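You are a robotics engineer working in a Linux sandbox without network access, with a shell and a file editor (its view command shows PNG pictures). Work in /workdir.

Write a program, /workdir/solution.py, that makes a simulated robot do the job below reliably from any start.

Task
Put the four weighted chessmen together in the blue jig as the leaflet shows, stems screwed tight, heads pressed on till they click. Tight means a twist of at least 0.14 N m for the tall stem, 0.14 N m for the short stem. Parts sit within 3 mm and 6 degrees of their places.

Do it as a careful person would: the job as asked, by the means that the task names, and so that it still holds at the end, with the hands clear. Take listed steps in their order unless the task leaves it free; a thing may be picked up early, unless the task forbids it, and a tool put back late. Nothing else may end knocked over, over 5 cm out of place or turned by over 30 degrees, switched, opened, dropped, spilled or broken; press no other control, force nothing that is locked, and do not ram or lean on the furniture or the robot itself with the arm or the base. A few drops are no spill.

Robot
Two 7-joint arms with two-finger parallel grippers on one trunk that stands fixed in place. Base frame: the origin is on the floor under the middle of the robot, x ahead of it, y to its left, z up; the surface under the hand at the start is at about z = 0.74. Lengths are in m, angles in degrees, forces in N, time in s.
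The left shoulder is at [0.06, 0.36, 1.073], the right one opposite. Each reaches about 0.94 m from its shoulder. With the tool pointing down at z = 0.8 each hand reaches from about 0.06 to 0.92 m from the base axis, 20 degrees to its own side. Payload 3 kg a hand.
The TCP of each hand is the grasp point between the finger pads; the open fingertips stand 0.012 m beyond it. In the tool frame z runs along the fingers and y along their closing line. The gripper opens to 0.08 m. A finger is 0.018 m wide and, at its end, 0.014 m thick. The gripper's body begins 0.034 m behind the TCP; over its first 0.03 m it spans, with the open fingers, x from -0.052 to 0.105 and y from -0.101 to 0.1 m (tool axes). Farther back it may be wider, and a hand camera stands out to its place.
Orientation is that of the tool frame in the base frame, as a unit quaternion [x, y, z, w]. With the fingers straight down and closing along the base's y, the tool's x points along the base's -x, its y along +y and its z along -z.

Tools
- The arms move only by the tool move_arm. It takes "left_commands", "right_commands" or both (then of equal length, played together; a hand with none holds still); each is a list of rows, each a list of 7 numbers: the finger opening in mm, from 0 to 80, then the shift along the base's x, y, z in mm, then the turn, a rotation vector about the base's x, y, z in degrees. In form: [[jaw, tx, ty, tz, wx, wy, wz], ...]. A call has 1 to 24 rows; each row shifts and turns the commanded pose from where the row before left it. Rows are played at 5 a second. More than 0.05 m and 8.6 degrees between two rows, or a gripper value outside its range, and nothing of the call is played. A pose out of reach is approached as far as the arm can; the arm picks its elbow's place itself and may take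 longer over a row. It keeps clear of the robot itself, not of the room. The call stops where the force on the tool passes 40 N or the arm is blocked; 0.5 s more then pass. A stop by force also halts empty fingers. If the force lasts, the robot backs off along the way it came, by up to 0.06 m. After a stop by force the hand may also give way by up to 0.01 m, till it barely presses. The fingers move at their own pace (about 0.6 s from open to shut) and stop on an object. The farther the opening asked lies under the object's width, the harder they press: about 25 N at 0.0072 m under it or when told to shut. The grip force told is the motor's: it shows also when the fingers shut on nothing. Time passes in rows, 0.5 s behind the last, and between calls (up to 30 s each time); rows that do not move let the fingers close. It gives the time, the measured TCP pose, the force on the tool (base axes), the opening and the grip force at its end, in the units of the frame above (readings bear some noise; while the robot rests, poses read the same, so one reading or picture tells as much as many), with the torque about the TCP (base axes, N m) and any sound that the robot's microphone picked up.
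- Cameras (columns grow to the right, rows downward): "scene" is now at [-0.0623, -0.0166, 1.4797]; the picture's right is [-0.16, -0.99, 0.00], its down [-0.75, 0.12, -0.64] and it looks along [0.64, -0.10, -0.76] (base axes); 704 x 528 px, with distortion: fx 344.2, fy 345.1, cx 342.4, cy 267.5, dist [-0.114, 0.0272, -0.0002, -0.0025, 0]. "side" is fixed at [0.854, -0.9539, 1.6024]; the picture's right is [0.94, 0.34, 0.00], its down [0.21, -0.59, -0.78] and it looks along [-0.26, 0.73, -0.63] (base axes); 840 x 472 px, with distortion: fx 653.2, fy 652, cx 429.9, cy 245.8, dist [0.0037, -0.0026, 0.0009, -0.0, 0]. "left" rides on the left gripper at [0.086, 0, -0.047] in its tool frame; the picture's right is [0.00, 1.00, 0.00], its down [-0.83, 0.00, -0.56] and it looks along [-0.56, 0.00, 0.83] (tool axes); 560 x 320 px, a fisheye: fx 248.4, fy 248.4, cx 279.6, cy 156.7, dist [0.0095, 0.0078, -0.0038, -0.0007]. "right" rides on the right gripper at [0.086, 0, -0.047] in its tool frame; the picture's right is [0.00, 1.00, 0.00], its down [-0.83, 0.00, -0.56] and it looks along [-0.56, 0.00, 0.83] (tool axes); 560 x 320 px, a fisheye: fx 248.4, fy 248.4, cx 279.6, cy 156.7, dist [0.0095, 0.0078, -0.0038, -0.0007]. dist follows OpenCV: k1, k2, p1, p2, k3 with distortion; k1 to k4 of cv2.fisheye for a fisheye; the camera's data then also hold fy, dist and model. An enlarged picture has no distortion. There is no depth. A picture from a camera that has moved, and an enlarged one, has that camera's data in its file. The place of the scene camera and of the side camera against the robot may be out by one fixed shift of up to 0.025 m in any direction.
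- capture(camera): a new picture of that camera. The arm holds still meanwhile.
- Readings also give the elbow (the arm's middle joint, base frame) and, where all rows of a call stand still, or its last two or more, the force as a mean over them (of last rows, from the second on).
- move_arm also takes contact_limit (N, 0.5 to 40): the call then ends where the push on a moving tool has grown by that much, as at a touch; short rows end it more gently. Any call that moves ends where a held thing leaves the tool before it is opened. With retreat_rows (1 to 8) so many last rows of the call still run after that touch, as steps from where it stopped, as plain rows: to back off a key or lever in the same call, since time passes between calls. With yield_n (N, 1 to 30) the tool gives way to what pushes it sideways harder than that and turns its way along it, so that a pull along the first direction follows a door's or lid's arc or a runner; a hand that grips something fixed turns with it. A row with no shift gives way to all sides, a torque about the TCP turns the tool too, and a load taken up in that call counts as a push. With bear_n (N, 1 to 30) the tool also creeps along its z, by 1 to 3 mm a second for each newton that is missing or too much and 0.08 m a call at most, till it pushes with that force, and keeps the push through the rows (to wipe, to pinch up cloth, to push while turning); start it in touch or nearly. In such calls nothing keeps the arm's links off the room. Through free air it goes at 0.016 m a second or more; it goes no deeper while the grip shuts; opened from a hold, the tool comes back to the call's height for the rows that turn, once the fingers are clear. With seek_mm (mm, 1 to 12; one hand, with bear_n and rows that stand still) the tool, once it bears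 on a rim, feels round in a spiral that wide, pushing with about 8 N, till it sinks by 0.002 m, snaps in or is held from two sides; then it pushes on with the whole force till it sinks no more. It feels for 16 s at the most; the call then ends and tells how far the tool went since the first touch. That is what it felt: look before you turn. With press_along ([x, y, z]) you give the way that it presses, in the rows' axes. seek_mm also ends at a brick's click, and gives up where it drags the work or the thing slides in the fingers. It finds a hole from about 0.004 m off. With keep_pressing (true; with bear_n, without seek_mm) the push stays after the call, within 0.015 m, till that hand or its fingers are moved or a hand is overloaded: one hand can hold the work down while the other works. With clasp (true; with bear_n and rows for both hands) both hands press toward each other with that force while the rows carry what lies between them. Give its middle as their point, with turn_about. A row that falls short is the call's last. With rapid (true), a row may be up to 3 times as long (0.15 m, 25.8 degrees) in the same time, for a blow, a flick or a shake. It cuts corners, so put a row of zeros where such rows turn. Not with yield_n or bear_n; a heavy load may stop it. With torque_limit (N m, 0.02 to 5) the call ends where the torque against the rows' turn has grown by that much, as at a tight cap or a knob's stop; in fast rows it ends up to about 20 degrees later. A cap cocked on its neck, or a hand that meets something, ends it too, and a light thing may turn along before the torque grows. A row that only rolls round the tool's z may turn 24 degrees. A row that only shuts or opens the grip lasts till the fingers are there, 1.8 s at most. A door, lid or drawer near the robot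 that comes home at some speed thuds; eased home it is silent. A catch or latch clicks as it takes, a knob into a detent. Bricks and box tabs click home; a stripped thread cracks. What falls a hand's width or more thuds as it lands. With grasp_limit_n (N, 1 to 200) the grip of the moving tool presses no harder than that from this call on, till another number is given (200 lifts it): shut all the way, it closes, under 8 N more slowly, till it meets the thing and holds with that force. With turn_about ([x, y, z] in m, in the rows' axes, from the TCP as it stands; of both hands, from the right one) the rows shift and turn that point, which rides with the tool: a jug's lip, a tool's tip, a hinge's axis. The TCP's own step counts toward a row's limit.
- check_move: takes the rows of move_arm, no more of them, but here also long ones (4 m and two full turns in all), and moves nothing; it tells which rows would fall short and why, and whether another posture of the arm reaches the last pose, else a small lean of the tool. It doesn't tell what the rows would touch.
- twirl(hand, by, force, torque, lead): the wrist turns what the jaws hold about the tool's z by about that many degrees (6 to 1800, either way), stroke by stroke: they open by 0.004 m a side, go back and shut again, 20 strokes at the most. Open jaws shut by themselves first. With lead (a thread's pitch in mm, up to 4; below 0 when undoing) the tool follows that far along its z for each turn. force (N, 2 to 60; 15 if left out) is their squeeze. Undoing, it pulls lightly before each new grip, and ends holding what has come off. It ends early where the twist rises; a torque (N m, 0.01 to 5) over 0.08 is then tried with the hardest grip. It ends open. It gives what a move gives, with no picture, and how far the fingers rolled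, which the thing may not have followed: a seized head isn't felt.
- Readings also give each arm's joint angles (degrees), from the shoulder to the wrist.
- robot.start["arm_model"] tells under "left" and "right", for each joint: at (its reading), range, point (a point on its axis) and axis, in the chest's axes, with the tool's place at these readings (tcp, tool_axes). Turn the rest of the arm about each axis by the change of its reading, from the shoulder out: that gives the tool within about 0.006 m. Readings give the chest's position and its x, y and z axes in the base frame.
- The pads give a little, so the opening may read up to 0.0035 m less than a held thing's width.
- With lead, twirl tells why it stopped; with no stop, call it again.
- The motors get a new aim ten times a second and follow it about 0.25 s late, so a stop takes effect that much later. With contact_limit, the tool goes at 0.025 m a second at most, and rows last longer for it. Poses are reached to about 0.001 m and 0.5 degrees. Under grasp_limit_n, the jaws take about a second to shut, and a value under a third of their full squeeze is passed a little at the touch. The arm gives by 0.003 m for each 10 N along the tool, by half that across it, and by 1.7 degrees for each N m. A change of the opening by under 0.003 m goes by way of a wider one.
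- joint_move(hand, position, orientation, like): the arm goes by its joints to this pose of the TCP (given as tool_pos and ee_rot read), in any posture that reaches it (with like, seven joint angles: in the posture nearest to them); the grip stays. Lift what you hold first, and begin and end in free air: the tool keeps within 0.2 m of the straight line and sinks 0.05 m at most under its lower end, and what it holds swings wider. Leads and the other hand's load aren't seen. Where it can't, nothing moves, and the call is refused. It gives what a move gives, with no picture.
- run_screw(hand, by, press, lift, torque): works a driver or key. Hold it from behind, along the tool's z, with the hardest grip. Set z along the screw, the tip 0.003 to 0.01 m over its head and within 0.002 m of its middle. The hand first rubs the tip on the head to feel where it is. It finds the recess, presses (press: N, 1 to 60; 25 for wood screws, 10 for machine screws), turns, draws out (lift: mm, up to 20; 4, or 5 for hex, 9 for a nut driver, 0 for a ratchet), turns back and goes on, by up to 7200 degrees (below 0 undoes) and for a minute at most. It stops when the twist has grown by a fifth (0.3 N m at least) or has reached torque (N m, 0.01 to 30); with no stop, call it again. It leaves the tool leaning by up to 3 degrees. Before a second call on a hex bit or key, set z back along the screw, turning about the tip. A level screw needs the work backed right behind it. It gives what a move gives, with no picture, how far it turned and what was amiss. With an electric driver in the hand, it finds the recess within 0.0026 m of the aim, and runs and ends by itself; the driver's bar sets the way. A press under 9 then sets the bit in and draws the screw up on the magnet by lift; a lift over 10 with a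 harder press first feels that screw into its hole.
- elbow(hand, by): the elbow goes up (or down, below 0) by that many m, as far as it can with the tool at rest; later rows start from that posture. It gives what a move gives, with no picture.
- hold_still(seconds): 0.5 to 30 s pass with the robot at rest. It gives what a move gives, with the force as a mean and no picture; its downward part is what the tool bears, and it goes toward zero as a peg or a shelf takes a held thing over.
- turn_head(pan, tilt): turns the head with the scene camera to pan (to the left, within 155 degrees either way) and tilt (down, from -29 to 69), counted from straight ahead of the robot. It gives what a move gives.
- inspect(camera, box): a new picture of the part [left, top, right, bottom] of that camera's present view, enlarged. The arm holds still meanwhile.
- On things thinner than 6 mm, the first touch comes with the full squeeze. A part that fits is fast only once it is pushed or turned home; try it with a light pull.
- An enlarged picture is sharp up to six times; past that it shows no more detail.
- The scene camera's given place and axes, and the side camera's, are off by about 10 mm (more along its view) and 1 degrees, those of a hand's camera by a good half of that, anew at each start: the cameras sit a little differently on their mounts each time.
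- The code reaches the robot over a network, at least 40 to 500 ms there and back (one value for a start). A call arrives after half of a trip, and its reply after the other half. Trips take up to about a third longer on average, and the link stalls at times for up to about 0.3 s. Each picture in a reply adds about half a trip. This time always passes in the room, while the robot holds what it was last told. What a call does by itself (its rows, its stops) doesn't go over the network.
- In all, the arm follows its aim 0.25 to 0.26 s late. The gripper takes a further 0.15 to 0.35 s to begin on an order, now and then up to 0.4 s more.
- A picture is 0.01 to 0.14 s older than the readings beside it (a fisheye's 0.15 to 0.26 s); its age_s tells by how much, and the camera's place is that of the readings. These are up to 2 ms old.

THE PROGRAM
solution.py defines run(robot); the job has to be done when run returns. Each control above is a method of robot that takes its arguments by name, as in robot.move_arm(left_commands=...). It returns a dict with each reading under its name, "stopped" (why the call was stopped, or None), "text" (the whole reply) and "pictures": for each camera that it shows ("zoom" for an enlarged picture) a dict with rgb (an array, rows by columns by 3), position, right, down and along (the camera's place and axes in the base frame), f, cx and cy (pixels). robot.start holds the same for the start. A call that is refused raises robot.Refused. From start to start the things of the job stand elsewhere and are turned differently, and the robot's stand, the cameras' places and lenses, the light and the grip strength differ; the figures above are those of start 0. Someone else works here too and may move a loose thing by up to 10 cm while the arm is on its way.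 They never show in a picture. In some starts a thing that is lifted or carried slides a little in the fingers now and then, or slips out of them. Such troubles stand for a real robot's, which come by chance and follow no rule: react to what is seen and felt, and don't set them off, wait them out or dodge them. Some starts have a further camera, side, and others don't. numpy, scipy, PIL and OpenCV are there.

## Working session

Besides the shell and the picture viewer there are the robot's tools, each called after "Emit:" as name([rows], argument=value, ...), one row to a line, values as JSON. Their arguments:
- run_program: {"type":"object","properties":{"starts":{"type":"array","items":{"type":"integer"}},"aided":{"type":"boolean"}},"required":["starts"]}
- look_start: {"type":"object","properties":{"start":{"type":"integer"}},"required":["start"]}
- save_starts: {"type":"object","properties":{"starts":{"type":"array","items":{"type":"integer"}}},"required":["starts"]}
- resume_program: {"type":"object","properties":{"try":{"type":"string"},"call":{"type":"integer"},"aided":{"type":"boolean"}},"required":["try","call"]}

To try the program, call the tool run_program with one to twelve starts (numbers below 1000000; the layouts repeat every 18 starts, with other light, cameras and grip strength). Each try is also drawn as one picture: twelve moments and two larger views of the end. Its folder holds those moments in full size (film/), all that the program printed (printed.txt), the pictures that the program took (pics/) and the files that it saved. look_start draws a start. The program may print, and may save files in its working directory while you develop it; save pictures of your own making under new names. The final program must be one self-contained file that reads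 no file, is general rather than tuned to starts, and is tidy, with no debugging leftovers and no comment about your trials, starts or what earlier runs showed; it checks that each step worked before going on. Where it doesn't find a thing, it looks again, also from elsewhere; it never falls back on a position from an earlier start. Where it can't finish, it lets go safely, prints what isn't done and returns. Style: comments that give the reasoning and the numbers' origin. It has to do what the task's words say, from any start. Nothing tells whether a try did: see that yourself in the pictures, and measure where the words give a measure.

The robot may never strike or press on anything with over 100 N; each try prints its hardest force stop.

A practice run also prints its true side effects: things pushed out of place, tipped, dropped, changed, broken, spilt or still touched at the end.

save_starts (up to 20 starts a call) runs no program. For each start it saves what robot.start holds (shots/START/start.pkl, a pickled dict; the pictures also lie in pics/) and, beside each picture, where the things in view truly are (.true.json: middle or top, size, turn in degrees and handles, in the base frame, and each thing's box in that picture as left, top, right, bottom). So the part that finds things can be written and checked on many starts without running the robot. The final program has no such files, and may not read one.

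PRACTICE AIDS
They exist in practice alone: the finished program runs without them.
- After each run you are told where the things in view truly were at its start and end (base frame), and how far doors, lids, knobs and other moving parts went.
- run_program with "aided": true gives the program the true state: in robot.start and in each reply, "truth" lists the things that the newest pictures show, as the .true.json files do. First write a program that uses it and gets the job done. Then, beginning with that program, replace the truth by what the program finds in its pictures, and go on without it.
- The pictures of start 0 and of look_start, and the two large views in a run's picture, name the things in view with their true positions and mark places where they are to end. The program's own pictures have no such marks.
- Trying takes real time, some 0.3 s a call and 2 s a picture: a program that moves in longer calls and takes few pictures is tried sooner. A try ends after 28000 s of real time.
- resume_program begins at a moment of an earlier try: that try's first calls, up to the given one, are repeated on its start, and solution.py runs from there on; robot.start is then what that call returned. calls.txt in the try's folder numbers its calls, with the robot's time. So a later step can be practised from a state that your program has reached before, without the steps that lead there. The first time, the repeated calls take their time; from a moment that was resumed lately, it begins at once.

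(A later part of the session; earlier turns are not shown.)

Emit:
run_program(starts=[4003,6011,6016,6018,6019,6020])

```text
start 4003: the program ran to its end; ended at 1984 s after 1167 calls; force stops 0; side effects: none; picture: runs/040_start4003/film.png
truly, at the start (base frame, m): large foot middle [0.568, 0.464, 0.757], turned 47.0 degrees; large steel weight middle [0.527, 0.31, 0.745], turned 143.0 degrees; large foot middle [0.693, 0.21, 0.757], turned 44.0 degrees; large steel weight middle [0.583, 0.289, 0.745], turned -58.0 degrees; small foot middle [0.432, 0.026, 0.757], turned -171.0 degrees; small steel weight middle [0.662, 0.384, 0.745], turned -68.0 degrees; small foot middle [0.752, 0.323, 0.757], turned 158.0 degrees; small steel weight middle [0.459, 0.242, 0.745], turned -10.0 degrees; tall stem middle [0.635, -0.35, 0.78], turned 27.0 degrees; king head middle [0.756, -0.157, 0.763], turned 110.0 degrees; tall stem middle [0.465, -0.226, 0.78], turned -102.0 degrees; queen head middle [0.715, 0.14, 0.756], turned 81.0 degrees; short stem middle [0.479, -0.095, 0.77], turned -26.0 degrees; bishop head middle [0.529, 0.051, 0.756], turned -33.0 degrees; short stem middle [0.832, -0.288, 0.77], turned 128.0 degrees; rook head middle [0.786, 0.142, 0.754], turned 44.0 degrees
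truly, at the end (base frame, m): large foot middle [0.594, 0.114, 0.765], turned 28.0 degrees; large steel weight middle [0.594, 0.114, 0.767], turned 142.0 degrees; large foot middle [0.594, 0.038, 0.765], turned 30.0 degrees; large steel weight middle [0.594, 0.038, 0.767], turned -58.0 degrees; small foot middle [0.594, -0.038, 0.765], turned -152.0 degrees; small steel weight middle [0.594, -0.038, 0.767], turned -71.0 degrees; small foot middle [0.594, -0.114, 0.765], turned 149.0 degrees; small steel weight middle [0.594, -0.114, 0.767], turned -11.0 degrees; tall stem middle [0.594, 0.114, 0.802], turned -29.0 degrees; king head middle [0.594, 0.114, 0.857], turned 90.0 degrees; tall stem middle [0.594, 0.038, 0.802], turned -156.0 degrees; queen head middle [0.594, 0.038, 0.85], turned 90.0 degrees; short stem middle [0.594, -0.038, 0.792], turned -85.0 degrees; bishop head middle [0.594, -0.037, 0.83], turned -91.0 degrees; short stem middle [0.594, -0.114, 0.792], turned 73.0 degrees; rook head middle [0.594, -0.114, 0.828], turned 0.0 degrees
Trying again: the white short stem is no longer where it was.
Trying again: the black large foot has slipped out of the fingers.
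All four chessmen stand finished in the jig. The stems took a twist of (N m): rook 0.24, bishop 0.34, queen 0.33, king 0.30.

start 6011: the program ran to its end; ended at 1650 s after 1072 calls; force stops 0; side effects: none; picture: runs/040_start6011/film.png
truly, at the start (base frame, m): large foot middle [0.447, 0.169, 0.757], turned 65.0 degrees; large steel weight middle [0.723, 0.388, 0.745], turned 119.0 degrees; large foot middle [0.735, 0.175, 0.757], turned 55.0 degrees; large steel weight middle [0.846, 0.353, 0.745], turned -15.0 degrees; small foot middle [0.39, 0.257, 0.757], turned -25.0 degrees; small steel weight middle [0.65, 0.38, 0.745], turned -54.0 degrees; small foot middle [0.45, 0.001, 0.757], turned -174.0 degrees; small steel weight middle [0.802, 0.145, 0.745], turned -148.0 degrees; tall stem middle [0.641, -0.36, 0.78], turned -50.0 degrees; king head middle [0.669, 0.259, 0.763], turned -26.0 degrees; tall stem middle [0.414, -0.058, 0.78], turned -88.0 degrees; queen head middle [0.721, 0.066, 0.764], turned 58.0 degrees; short stem middle [0.517, -0.157, 0.77], turned -4.0 degrees; bishop head middle [0.795, -0.028, 0.756], turned -3.0 degrees; short stem middle [0.556, -0.293, 0.77], turned 180.0 degrees; rook head middle [0.513, 0.035, 0.754], turned 141.0 degrees
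truly, at the end (base frame, m): large foot middle [0.594, 0.164, 0.765], turned 88.0 degrees; large steel weight middle [0.594, 0.088, 0.767], turned 120.0 degrees; large foot middle [0.594, 0.089, 0.765], turned 30.0 degrees; large steel weight middle [0.594, 0.164, 0.767], turned -18.0 degrees; small foot middle [0.594, 0.012, 0.765], turned -32.0 degrees; small steel weight middle [0.594, 0.012, 0.767], turned -57.0 degrees; small foot middle [0.594, -0.063, 0.765], turned -150.0 degrees; small steel weight middle [0.594, -0.063, 0.767], turned -147.0 degrees; tall stem middle [0.594, 0.164, 0.802], turned -106.0 degrees; king head middle [0.594, 0.164, 0.857], turned -89.0 degrees; tall stem middle [0.594, 0.089, 0.802], turned -142.0 degrees; queen head middle [0.594, 0.089, 0.85], turned 44.0 degrees; short stem middle [0.594, 0.012, 0.792], turned -60.0 degrees; bishop head middle [0.594, 0.012, 0.83], turned -90.0 degrees; short stem middle [0.594, -0.063, 0.792], turned 112.0 degrees; rook head middle [0.594, -0.063, 0.828], turned 180.0 degrees
All four chessmen stand finished in the jig. The stems took a twist of (N m): rook 0.28, bishop 0.37, queen 0.22, king 0.36.

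start 6016: the program ran to its end; ended at 1431 s after 971 calls; force stops 0; side effects: none; picture: runs/040_start6016/film.png
truly, at the start (base frame, m): large foot middle [0.839, 0.216, 0.757], turned 165.0 degrees; large steel weight middle [0.5, -0.002, 0.745], turned 37.0 degrees; large foot middle [0.616, 0.198, 0.757], turned 39.0 degrees; large steel weight middle [0.514, 0.283, 0.745], turned 33.0 degrees; small foot middle [0.536, 0.119, 0.757], turned -99.0 degrees; small steel weight middle [0.453, 0.224, 0.745], turned -135.0 degrees; small foot middle [0.473, -0.136, 0.757], turned -39.0 degrees; small steel weight middle [0.754, 0.244, 0.745], turned -75.0 degrees; tall stem middle [0.474, -0.253, 0.78], turned 173.0 degrees; king head middle [0.556, -0.308, 0.763], turned 157.0 degrees; tall stem middle [0.838, -0.353, 0.78], turned -96.0 degrees; queen head middle [0.794, 0.043, 0.756], turned -65.0 degrees; short stem middle [0.417, -0.201, 0.77], turned 101.0 degrees; bishop head middle [0.44, -0.071, 0.756], turned 167.0 degrees; short stem middle [0.615, -0.421, 0.77], turned 21.0 degrees; rook head middle [0.721, 0.169, 0.754], turned 121.0 degrees
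truly, at the end (base frame, m): large foot middle [0.594, 0.015, 0.765], turned 149.0 degrees; large steel weight middle [0.594, -0.062, 0.767], turned 37.0 degrees; large foot middle [0.594, -0.062, 0.765], turned 30.0 degrees; large steel weight middle [0.594, 0.014, 0.767], turned 33.0 degrees; small foot middle [0.594, -0.138, 0.765], turned -88.0 degrees; small steel weight middle [0.594, -0.214, 0.767], turned -136.0 degrees; small foot middle [0.594, -0.214, 0.765], turned -91.0 degrees; small steel weight middle [0.594, -0.138, 0.767], turned -73.0 degrees; tall stem middle [0.594, 0.015, 0.802], turned 118.0 degrees; king head middle [0.594, 0.014, 0.857], turned 90.0 degrees; tall stem middle [0.594, -0.062, 0.802], turned -150.0 degrees; queen head middle [0.594, -0.062, 0.85], turned -44.0 degrees; short stem middle [0.594, -0.138, 0.792], turned 50.0 degrees; bishop head middle [0.594, -0.138, 0.83], turned -90.0 degrees; short stem middle [0.594, -0.214, 0.792], turned -33.0 degrees; rook head middle [0.594, -0.214, 0.828], turned 90.0 degrees
All four chessmen stand finished in the jig. The stems took a twist of (N m): rook 0.29, bishop 0.28, queen 0.25, king 0.23.

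start 6018: the program ran to its end; ended at 1704 s after 1084 calls; force stops 0; side effects: none; picture: runs/040_start6018/film.png
truly, at the start (base frame, m): large foot middle [0.481, 0.405, 0.757], turned 141.0 degrees; large steel weight middle [0.738, 0.201, 0.745], turned -113.0 degrees; large foot middle [0.598, 0.323, 0.757], turned -133.0 degrees; large steel weight middle [0.468, 0.203, 0.745], turned 154.0 degrees; small foot middle [0.692, 0.379, 0.757], turned -111.0 degrees; small steel weight middle [0.765, 0.456, 0.745], turned -51.0 degrees; small foot middle [0.832, 0.456, 0.757], turned 10.0 degrees; small steel weight middle [0.521, 0.154, 0.745], turned -57.0 degrees; tall stem middle [0.496, 0.007, 0.78], turned -2.0 degrees; king head middle [0.5, -0.227, 0.763], turned -138.0 degrees; tall stem middle [0.712, -0.204, 0.78], turned 177.0 degrees; queen head middle [0.581, 0.172, 0.756], turned 162.0 degrees; short stem middle [0.507, -0.283, 0.77], turned -87.0 degrees; bishop head middle [0.707, 0.103, 0.756], turned -89.0 degrees; short stem middle [0.709, -0.103, 0.77], turned 167.0 degrees; rook head middle [0.56, -0.148, 0.754], turned 82.0 degrees
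truly, at the end (base frame, m): large foot middle [0.644, 0.164, 0.765], turned -149.0 degrees; large steel weight middle [0.644, 0.089, 0.767], turned -113.0 degrees; large foot middle [0.644, 0.088, 0.765], turned -150.0 degrees; large steel weight middle [0.644, 0.164, 0.767], turned 154.0 degrees; small foot middle [0.644, 0.012, 0.765], turned -89.0 degrees; small steel weight middle [0.644, 0.012, 0.767], turned -50.0 degrees; small foot middle [0.644, -0.064, 0.765], turned 29.0 degrees; small steel weight middle [0.644, -0.064, 0.767], turned -64.0 degrees; tall stem middle [0.644, 0.164, 0.802], turned -55.0 degrees; king head middle [0.644, 0.164, 0.857], turned -88.0 degrees; tall stem middle [0.644, 0.088, 0.802], turned 123.0 degrees; queen head middle [0.644, 0.088, 0.85], turned -180.0 degrees; short stem middle [0.644, 0.012, 0.792], turned -140.0 degrees; bishop head middle [0.644, 0.012, 0.83], turned -89.0 degrees; short stem middle [0.644, -0.064, 0.792], turned 113.0 degrees; rook head middle [0.644, -0.064, 0.828], turned 90.0 degrees
Trying again: the fingers did not find the steel small weight.
All four chessmen stand finished in the jig. The stems took a twist of (N m): rook 0.27, bishop 0.27, queen 0.34, king 0.23.

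start 6019: the program ran to its end; ended at 1508 s after 1038 calls; force stops 0; side effects: none; picture: runs/040_start6019/film.png
truly, at the start (base frame, m): large foot middle [0.568, 0.464, 0.757], turned 47.0 degrees; large steel weight middle [0.528, 0.31, 0.745], turned 142.0 degrees; large foot middle [0.693, 0.21, 0.757], turned 44.0 degrees; large steel weight middle [0.583, 0.288, 0.745], turned -58.0 degrees; small foot middle [0.432, 0.026, 0.757], turned -171.0 degrees; small steel weight middle [0.663, 0.384, 0.745], turned -68.0 degrees; small foot middle [0.752, 0.322, 0.757], turned 158.0 degrees; small steel weight middle [0.459, 0.241, 0.745], turned -10.0 degrees; tall stem middle [0.635, -0.35, 0.78], turned 27.0 degrees; king head middle [0.756, -0.157, 0.763], turned 110.0 degrees; tall stem middle [0.465, -0.226, 0.78], turned -102.0 degrees; queen head middle [0.715, 0.139, 0.756], turned 81.0 degrees; short stem middle [0.479, -0.095, 0.77], turned -26.0 degrees; bishop head middle [0.529, 0.05, 0.756], turned -33.0 degrees; short stem middle [0.832, -0.289, 0.77], turned 128.0 degrees; rook head middle [0.786, 0.142, 0.754], turned 44.0 degrees
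truly, at the end (base frame, m): large foot middle [0.594, 0.114, 0.765], turned 28.0 degrees; large steel weight middle [0.594, 0.114, 0.767], turned 141.0 degrees; large foot middle [0.594, 0.038, 0.765], turned 28.0 degrees; large steel weight middle [0.594, 0.038, 0.767], turned -59.0 degrees; small foot middle [0.594, -0.038, 0.765], turned -150.0 degrees; small steel weight middle [0.593, -0.038, 0.767], turned -68.0 degrees; small foot middle [0.594, -0.114, 0.765], turned 149.0 degrees; small steel weight middle [0.594, -0.114, 0.767], turned -9.0 degrees; tall stem middle [0.594, 0.114, 0.802], turned -29.0 degrees; king head middle [0.594, 0.114, 0.857], turned 91.0 degrees; tall stem middle [0.594, 0.038, 0.802], turned -157.0 degrees; queen head middle [0.594, 0.038, 0.85], turned 89.0 degrees; short stem middle [0.594, -0.038, 0.792], turned -79.0 degrees; bishop head middle [0.594, -0.038, 0.83], turned -89.0 degrees; short stem middle [0.594, -0.114, 0.792], turned 74.0 degrees; rook head middle [0.594, -0.114, 0.828], turned 0.0 degrees
All four chessmen stand finished in the jig. The stems took a twist of (N m): rook 0.24, bishop 0.26, queen 0.22, king 0.26.

start 6020: the program ran to its end; ended at 1771 s after 1152 calls; force stops 0; side effects: none; picture: runs/040_start6020/film.png
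truly, at the start (base frame, m): large foot middle [0.692, 0.09, 0.757], turned -35.0 degrees; large steel weight middle [0.614, 0.209, 0.745], turned 172.0 degrees; large foot middle [0.473, -0.092, 0.757], turned -157.0 degrees; large steel weight middle [0.603, -0.338, 0.745], turned -160.0 degrees; small foot middle [0.775, 0.127, 0.757], turned 128.0 degrees; small steel weight middle [0.435, 0.116, 0.745], turned -156.0 degrees; small foot middle [0.484, -0.013, 0.757], turned -91.0 degrees; small steel weight middle [0.495, 0.243, 0.745], turned -153.0 degrees; tall stem middle [0.721, -0.395, 0.78], turned -22.0 degrees; king head middle [0.749, -0.221, 0.763], turned -5.0 degrees; tall stem middle [0.414, -0.386, 0.78], turned 100.0 degrees; queen head middle [0.814, -0.077, 0.756], turned -44.0 degrees; short stem middle [0.533, -0.519, 0.77], turned 180.0 degrees; bishop head middle [0.725, -0.111, 0.764], turned -75.0 degrees; short stem middle [0.789, -0.277, 0.77], turned -158.0 degrees; rook head middle [0.509, -0.157, 0.754], turned -107.0 degrees
truly, at the end (base frame, m): large foot middle [0.594, 0.014, 0.765], turned -29.0 degrees; large steel weight middle [0.594, -0.062, 0.767], turned 170.0 degrees; large foot middle [0.594, -0.062, 0.765], turned -150.0 degrees; large steel weight middle [0.594, 0.014, 0.767], turned -162.0 degrees; small foot middle [0.594, -0.138, 0.765], turned 88.0 degrees; small steel weight middle [0.595, -0.214, 0.767], turned -164.0 degrees; small foot middle [0.594, -0.214, 0.765], turned -92.0 degrees; small steel weight middle [0.594, -0.138, 0.767], turned -153.0 degrees; tall stem middle [0.594, 0.014, 0.802], turned -71.0 degrees; king head middle [0.594, 0.014, 0.857], turned -91.0 degrees; tall stem middle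 [0.594, -0.062, 0.802], turned 63.0 degrees; queen head middle [0.594, -0.062, 0.85], turned -44.0 degrees; short stem middle [0.594, -0.138, 0.792], turned 124.0 degrees; bishop head middle [0.594, -0.138, 0.83], turned -90.0 degrees; short stem middle [0.594, -0.214, 0.792], turned 147.0 degrees; rook head middle [0.594, -0.214, 0.828], turned -90.0 degrees
Trying again: the right hand was stopped: stopped in row 12 (right hand): the held thing left the tool; the commanded pose is now the measured one.
All four chessmen stand finished in the jig. The stems took a twist of (N m): rook 0.23, bishop 0.22, queen 0.23, king 0.24.
```

```bash
cd /workdir; for d in runs/039_* runs/040_*; do echo $d $(stat -c %y $d/pics/000_scene.png | cut -c12-19) $(stat -c %y $d/pics/$(ls -t $d/pics | head -1) | cut -c12-19) $(stat -c %y $d/film.png | cut -c12-19); done
```

```text
runs/039_start4003 00:00:00 00:00:00 00:00:00
runs/039_start4008 00:00:00 00:00:00 00:00:00
runs/039_start5001 00:00:00 00:00:00 00:00:00
runs/039_start5002 00:00:00 00:00:00 00:00:00
runs/039_start5003 00:00:00 00:00:00 00:00:00
runs/039_start5004 00:00:00 00:00:00 00:00:00
runs/039_start5005 00:00:00 00:00:00 00:00:00
runs/039_start5006 00:00:00 00:00:00 00:00:00
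runs/039_start5007 00:00:00 00:00:00 00:00:00
runs/039_start5008 00:00:00 00:00:00 00:00:00
runs/039_start5009 00:00:00 00:00:00 00:00:00
runs/039_start5010 00:00:00 00:00:00 00:00:00
runs/040_start4003 00:00:00 00:00:00 00:00:00
runs/040_start6011 00:00:00 00:00:00 00:00:00
runs/040_start6016 00:00:00 00:00:00 00:00:00
runs/040_start6018 00:00:00 00:00:00 00:00:00
runs/040_start6019 00:00:00 00:00:00 00:00:00
runs/040_start6020 00:00:00 00:00:00 00:00:00
```

View /workdir/runs/040_start6020/film.png

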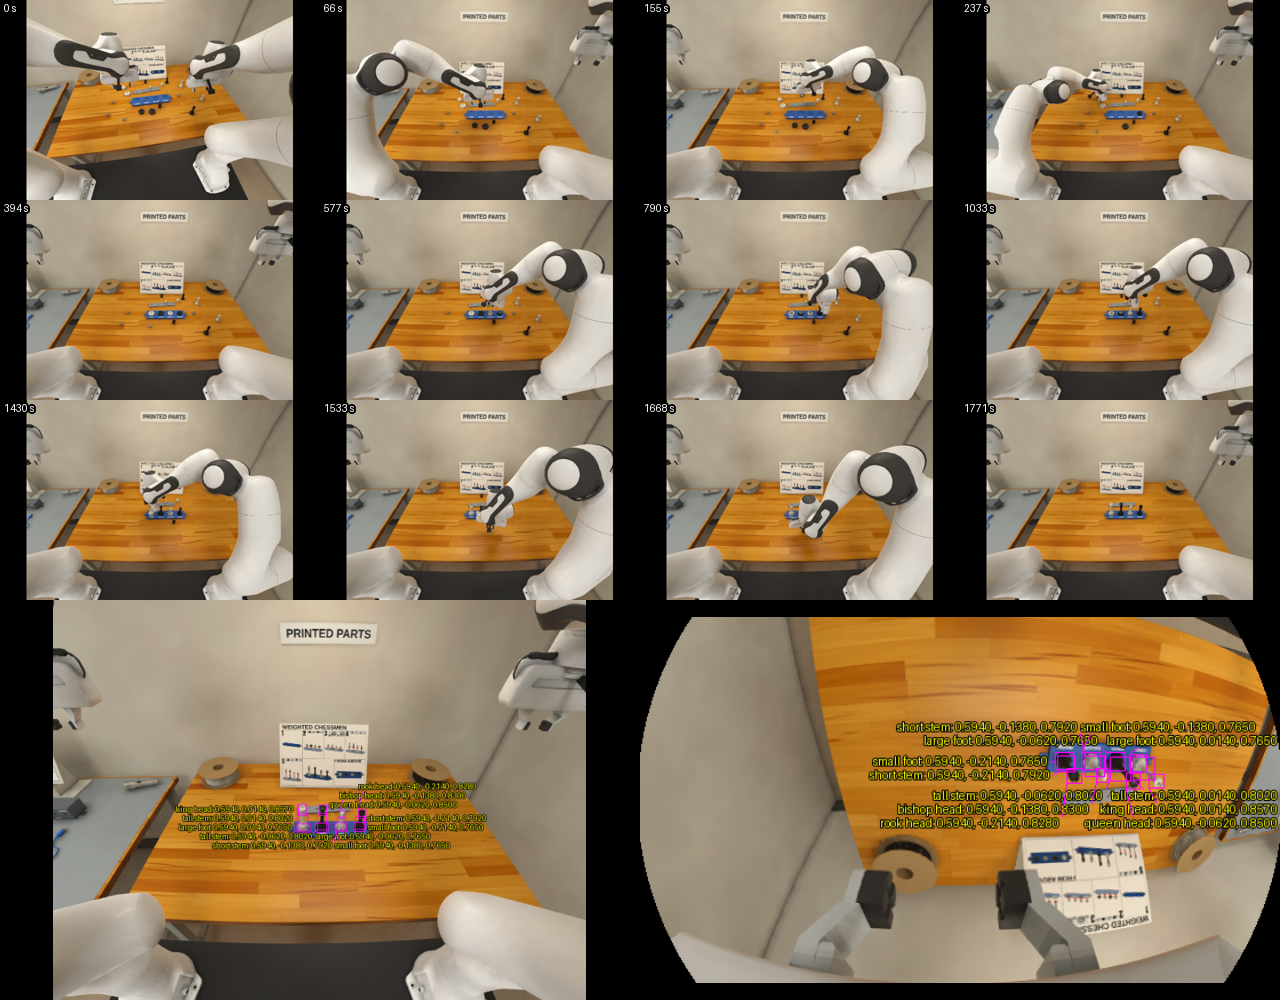

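Emit:
run_program(starts=[6021,6023,6025,6026])

```text
start 6021: the program ran to its end; ended at 1638 s after 1040 calls; force stops 0; side effects: none; picture: runs/041_start6021/film.png
truly, at the start (base frame, m): large foot middle [0.811, 0.27, 0.757], turned 135.0 degrees; large steel weight middle [0.583, 0.223, 0.745], turned 142.0 degrees; large foot middle [0.401, 0.008, 0.757], turned 41.0 degrees; large steel weight middle [0.578, 0.165, 0.745], turned 160.0 degrees; small foot middle [0.67, 0.39, 0.757], turned 106.0 degrees; small steel weight middle [0.388, 0.198, 0.745], turned 21.0 degrees; small foot middle [0.462, 0.26, 0.757], turned 19.0 degrees; small steel weight middle [0.693, 0.171, 0.745], turned -169.0 degrees; tall stem middle [0.692, -0.228, 0.78], turned 86.0 degrees; king head middle [0.748, 0.149, 0.763], turned -48.0 degrees; tall stem middle [0.643, -0.289, 0.78], turned 64.0 degrees; queen head middle [0.431, -0.18, 0.756], turned 78.0 degrees; short stem middle [0.765, -0.122, 0.77], turned 71.0 degrees; bishop head middle [0.515, -0.072, 0.756], turned -6.0 degrees; short stem middle [0.658, -0.349, 0.77], turned -170.0 degrees; rook head middle [0.66, 0.001, 0.754], turned 175.0 degrees
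truly, at the end (base frame, m): large foot middle [0.594, 0.064, 0.765], turned 149.0 degrees; large steel weight middle [0.595, 0.064, 0.767], turned 140.0 degrees; large foot middle [0.594, -0.012, 0.765], turned 29.0 degrees; large steel weight middle [0.594, -0.012, 0.767], turned 160.0 degrees; small foot middle [0.594, -0.088, 0.765], turned 88.0 degrees; small steel weight middle [0.594, -0.088, 0.767], turned 18.0 degrees; small foot middle [0.594, -0.164, 0.765], turned 30.0 degrees; small steel weight middle [0.595, -0.163, 0.767], turned -169.0 degrees; tall stem middle [0.594, 0.064, 0.802], turned 31.0 degrees; king head middle [0.594, 0.064, 0.857], turned -91.0 degrees; tall stem middle [0.594, -0.012, 0.802], turned 9.0 degrees; queen head middle [0.594, -0.012, 0.85], turned 91.0 degrees; short stem middle [0.594, -0.088, 0.792], turned 105.0 degrees; bishop head middle [0.594, -0.088, 0.83], turned -89.0 degrees; short stem middle [0.594, -0.164, 0.792], turned 137.0 degrees; rook head middle [0.594, -0.164, 0.828], turned 179.0 degrees
Trying again: the left hand was stopped: stopped in row 6 (left hand): the held thing left the tool; the commanded pose is now the measured one.
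All four chessmen stand finished in the jig. The stems took a twist of (N m): rook 0.36, bishop 0.29, queen 0.30, king 0.25.

start 6023: the program ran to its end; ended at 1937 s after 1008 calls; force stops 0; side effects: none; picture: runs/041_start6023/film.png
truly, at the start (base frame, m): large foot middle [0.8, 0.486, 0.757], turned 5.0 degrees; large steel weight middle [0.698, 0.267, 0.745], turned -180.0 degrees; large foot middle [0.682, 0.395, 0.757], turned -82.0 degrees; large steel weight middle [0.571, 0.342, 0.745], turned 149.0 degrees; small foot middle [0.5, 0.368, 0.757], turned 41.0 degrees; small steel weight middle [0.743, 0.333, 0.745], turned -136.0 degrees; small foot middle [0.495, 0.081, 0.757], turned -77.0 degrees; small steel weight middle [0.682, 0.206, 0.745], turned 160.0 degrees; tall stem middle [0.783, -0.286, 0.78], turned -68.0 degrees; king head middle [0.762, 0.148, 0.763], turned -75.0 degrees; tall stem middle [0.64, -0.376, 0.78], turned 114.0 degrees; queen head middle [0.489, -0.256, 0.756], turned -167.0 degrees; short stem middle [0.5, 0.013, 0.77], turned 15.0 degrees; bishop head middle [0.494, -0.157, 0.756], turned 104.0 degrees; short stem middle [0.636, -0.163, 0.77], turned -169.0 degrees; rook head middle [0.472, 0.169, 0.754], turned 97.0 degrees
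truly, at the end (base frame, m): large foot middle [0.594, 0.164, 0.765], turned -91.0 degrees; large steel weight middle [0.594, 0.088, 0.767], turned 179.0 degrees; large foot middle [0.594, 0.088, 0.765], turned -92.0 degrees; large steel weight middle [0.594, 0.164, 0.767], turned 148.0 degrees; small foot middle [0.594, 0.012, 0.765], turned 31.0 degrees; small steel weight middle [0.594, 0.012, 0.767], turned -135.0 degrees; small foot middle [0.594, -0.064, 0.765], turned -90.0 degrees; small steel weight middle [0.594, -0.064, 0.767], turned 160.0 degrees; tall stem middle [0.594, 0.164, 0.802], turned -124.0 degrees; king head middle [0.594, 0.164, 0.857], turned -92.0 degrees; tall stem middle [0.594, 0.088, 0.802], turned 58.0 degrees; queen head middle [0.594, 0.088, 0.85], turned -136.0 degrees; short stem middle [0.594, 0.012, 0.792], turned -37.0 degrees; bishop head middle [0.594, 0.012, 0.83], turned -88.0 degrees; short stem middle [0.594, -0.064, 0.792], turned 136.0 degrees; rook head middle [0.594, -0.064, 0.828], turned 90.0 degrees
Trying again: the white small foot is not where it was seen.
All four chessmen stand finished in the jig. The stems took a twist of (N m): rook 0.23, bishop 0.24, queen 0.25, king 0.31.

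start 6025: the program ran to its end; ended at 1664 s after 1132 calls; force stops 0; side effects: none; picture: runs/041_start6025/film.png
truly, at the start (base frame, m): large foot middle [0.509, 0.327, 0.757], turned 83.0 degrees; large steel weight middle [0.696, 0.126, 0.745], turned 154.0 degrees; large foot middle [0.737, 0.384, 0.757], turned -121.0 degrees; large steel weight middle [0.412, 0.265, 0.745], turned 153.0 degrees; small foot middle [0.761, 0.19, 0.757], turned -171.0 degrees; small steel weight middle [0.467, 0.164, 0.745], turned 128.0 degrees; small foot middle [0.623, 0.208, 0.757], turned 69.0 degrees; small steel weight middle [0.693, 0.305, 0.745], turned -137.0 degrees; tall stem middle [0.472, -0.144, 0.78], turned 177.0 degrees; king head middle [0.505, -0.005, 0.763], turned -175.0 degrees; tall stem middle [0.444, -0.286, 0.78], turned -2.0 degrees; queen head middle [0.477, -0.065, 0.756], turned -56.0 degrees; short stem middle [0.728, -0.276, 0.77], turned -167.0 degrees; bishop head middle [0.401, 0.154, 0.756], turned -163.0 degrees; short stem middle [0.566, -0.321, 0.77], turned 3.0 degrees; rook head middle [0.518, -0.209, 0.754], turned -167.0 degrees
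truly, at the end (base frame, m): large foot middle [0.594, 0.064, 0.765], turned 91.0 degrees; large steel weight middle [0.594, -0.011, 0.767], turned 151.0 degrees; large foot middle [0.594, -0.012, 0.765], turned -149.0 degrees; large steel weight middle [0.594, 0.064, 0.767], turned 153.0 degrees; small foot middle [0.594, -0.088, 0.765], turned -148.0 degrees; small steel weight middle [0.594, -0.164, 0.767], turned 118.0 degrees; small foot middle [0.594, -0.164, 0.765], turned 29.0 degrees; small steel weight middle [0.594, -0.088, 0.767], turned -137.0 degrees; tall stem middle [0.594, 0.064, 0.802], turned 129.0 degrees; king head middle [0.594, 0.064, 0.857], turned -90.0 degrees; tall stem middle [0.594, -0.012, 0.802], turned -54.0 degrees; queen head middle [0.594, -0.012, 0.85], turned -45.0 degrees; short stem middle [0.594, -0.088, 0.792], turned -174.0 degrees; bishop head middle [0.594, -0.088, 0.83], turned -92.0 degrees; short stem middle [0.594, -0.164, 0.792], turned -52.0 degrees; rook head middle [0.594, -0.164, 0.828], turned 180.0 degrees
Trying again: the left hand was stopped: stopped in row 20 (left hand): the held thing left the tool; the commanded pose is now the measured one.
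All four chessmen stand finished in the jig. The stems took a twist of (N m): rook 0.20, bishop 0.25, queen 0.25, king 0.22.

start 6026: the program ran to its end; ended at 1636 s after 1129 calls; force stops 0; side effects: none; picture: runs/041_start6026/film.png
truly, at the start (base frame, m): large foot middle [0.423, 0.296, 0.757], turned -168.0 degrees; large steel weight middle [0.769, 0.085, 0.745], turned 26.0 degrees; large foot middle [0.427, 0.171, 0.757], turned -14.0 degrees; large steel weight middle [0.689, 0.121, 0.745], turned 53.0 degrees; small foot middle [0.759, 0.278, 0.757], turned 168.0 degrees; small steel weight middle [0.661, 0.279, 0.745], turned -5.0 degrees; small foot middle [0.582, 0.223, 0.757], turned 123.0 degrees; small steel weight middle [0.533, -0.115, 0.745], turned 49.0 degrees; tall stem middle [0.365, -0.431, 0.78], turned -48.0 degrees; king head middle [0.506, 0.115, 0.763], turned 163.0 degrees; tall stem middle [0.553, -0.273, 0.78], turned 26.0 degrees; queen head middle [0.668, -0.312, 0.756], turned -113.0 degrees; short stem middle [0.439, -0.116, 0.77], turned 128.0 degrees; bishop head middle [0.719, 0.169, 0.756], turned -84.0 degrees; short stem middle [0.477, -0.195, 0.77], turned -175.0 degrees; rook head middle [0.745, -0.241, 0.754], turned -135.0 degrees
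truly, at the end (base frame, m): large foot middle [0.594, 0.064, 0.765], turned -148.0 degrees; large steel weight middle [0.594, 0.064, 0.767], turned 28.0 degrees; large foot middle [0.594, -0.012, 0.765], turned -31.0 degrees; large steel weight middle [0.594, -0.012, 0.767], turned 52.0 degrees; small foot middle [0.594, -0.088, 0.765], turned 148.0 degrees; small steel weight middle [0.594, -0.087, 0.767], turned -7.0 degrees; small foot middle [0.594, -0.164, 0.765], turned 149.0 degrees; small steel weight middle [0.594, -0.163, 0.767], turned -9.0 degrees; tall stem middle [0.594, 0.064, 0.802], turned -80.0 degrees; king head middle [0.592, 0.063, 0.858], turned 94.0 degrees; tall stem middle [0.594, -0.012, 0.802], turned -28.0 degrees; queen head middle [0.594, -0.012, 0.85], turned -89.0 degrees; short stem middle [0.594, -0.088, 0.792], turned 73.0 degrees; bishop head middle [0.594, -0.088, 0.83], turned -90.0 degrees; short stem middle [0.594, -0.164, 0.792], turned 130.0 degrees; rook head middle [0.594, -0.164, 0.828], turned -90.0 degrees
Trying again: the white tall stem is not where it was seen.
Trying again: the white king head does not stay turned as in the leaflet.
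All four chessmen stand finished in the jig. The stems took a twist of (N m): rook 0.37, bishop 0.24, queen 0.28, king 0.30.
```

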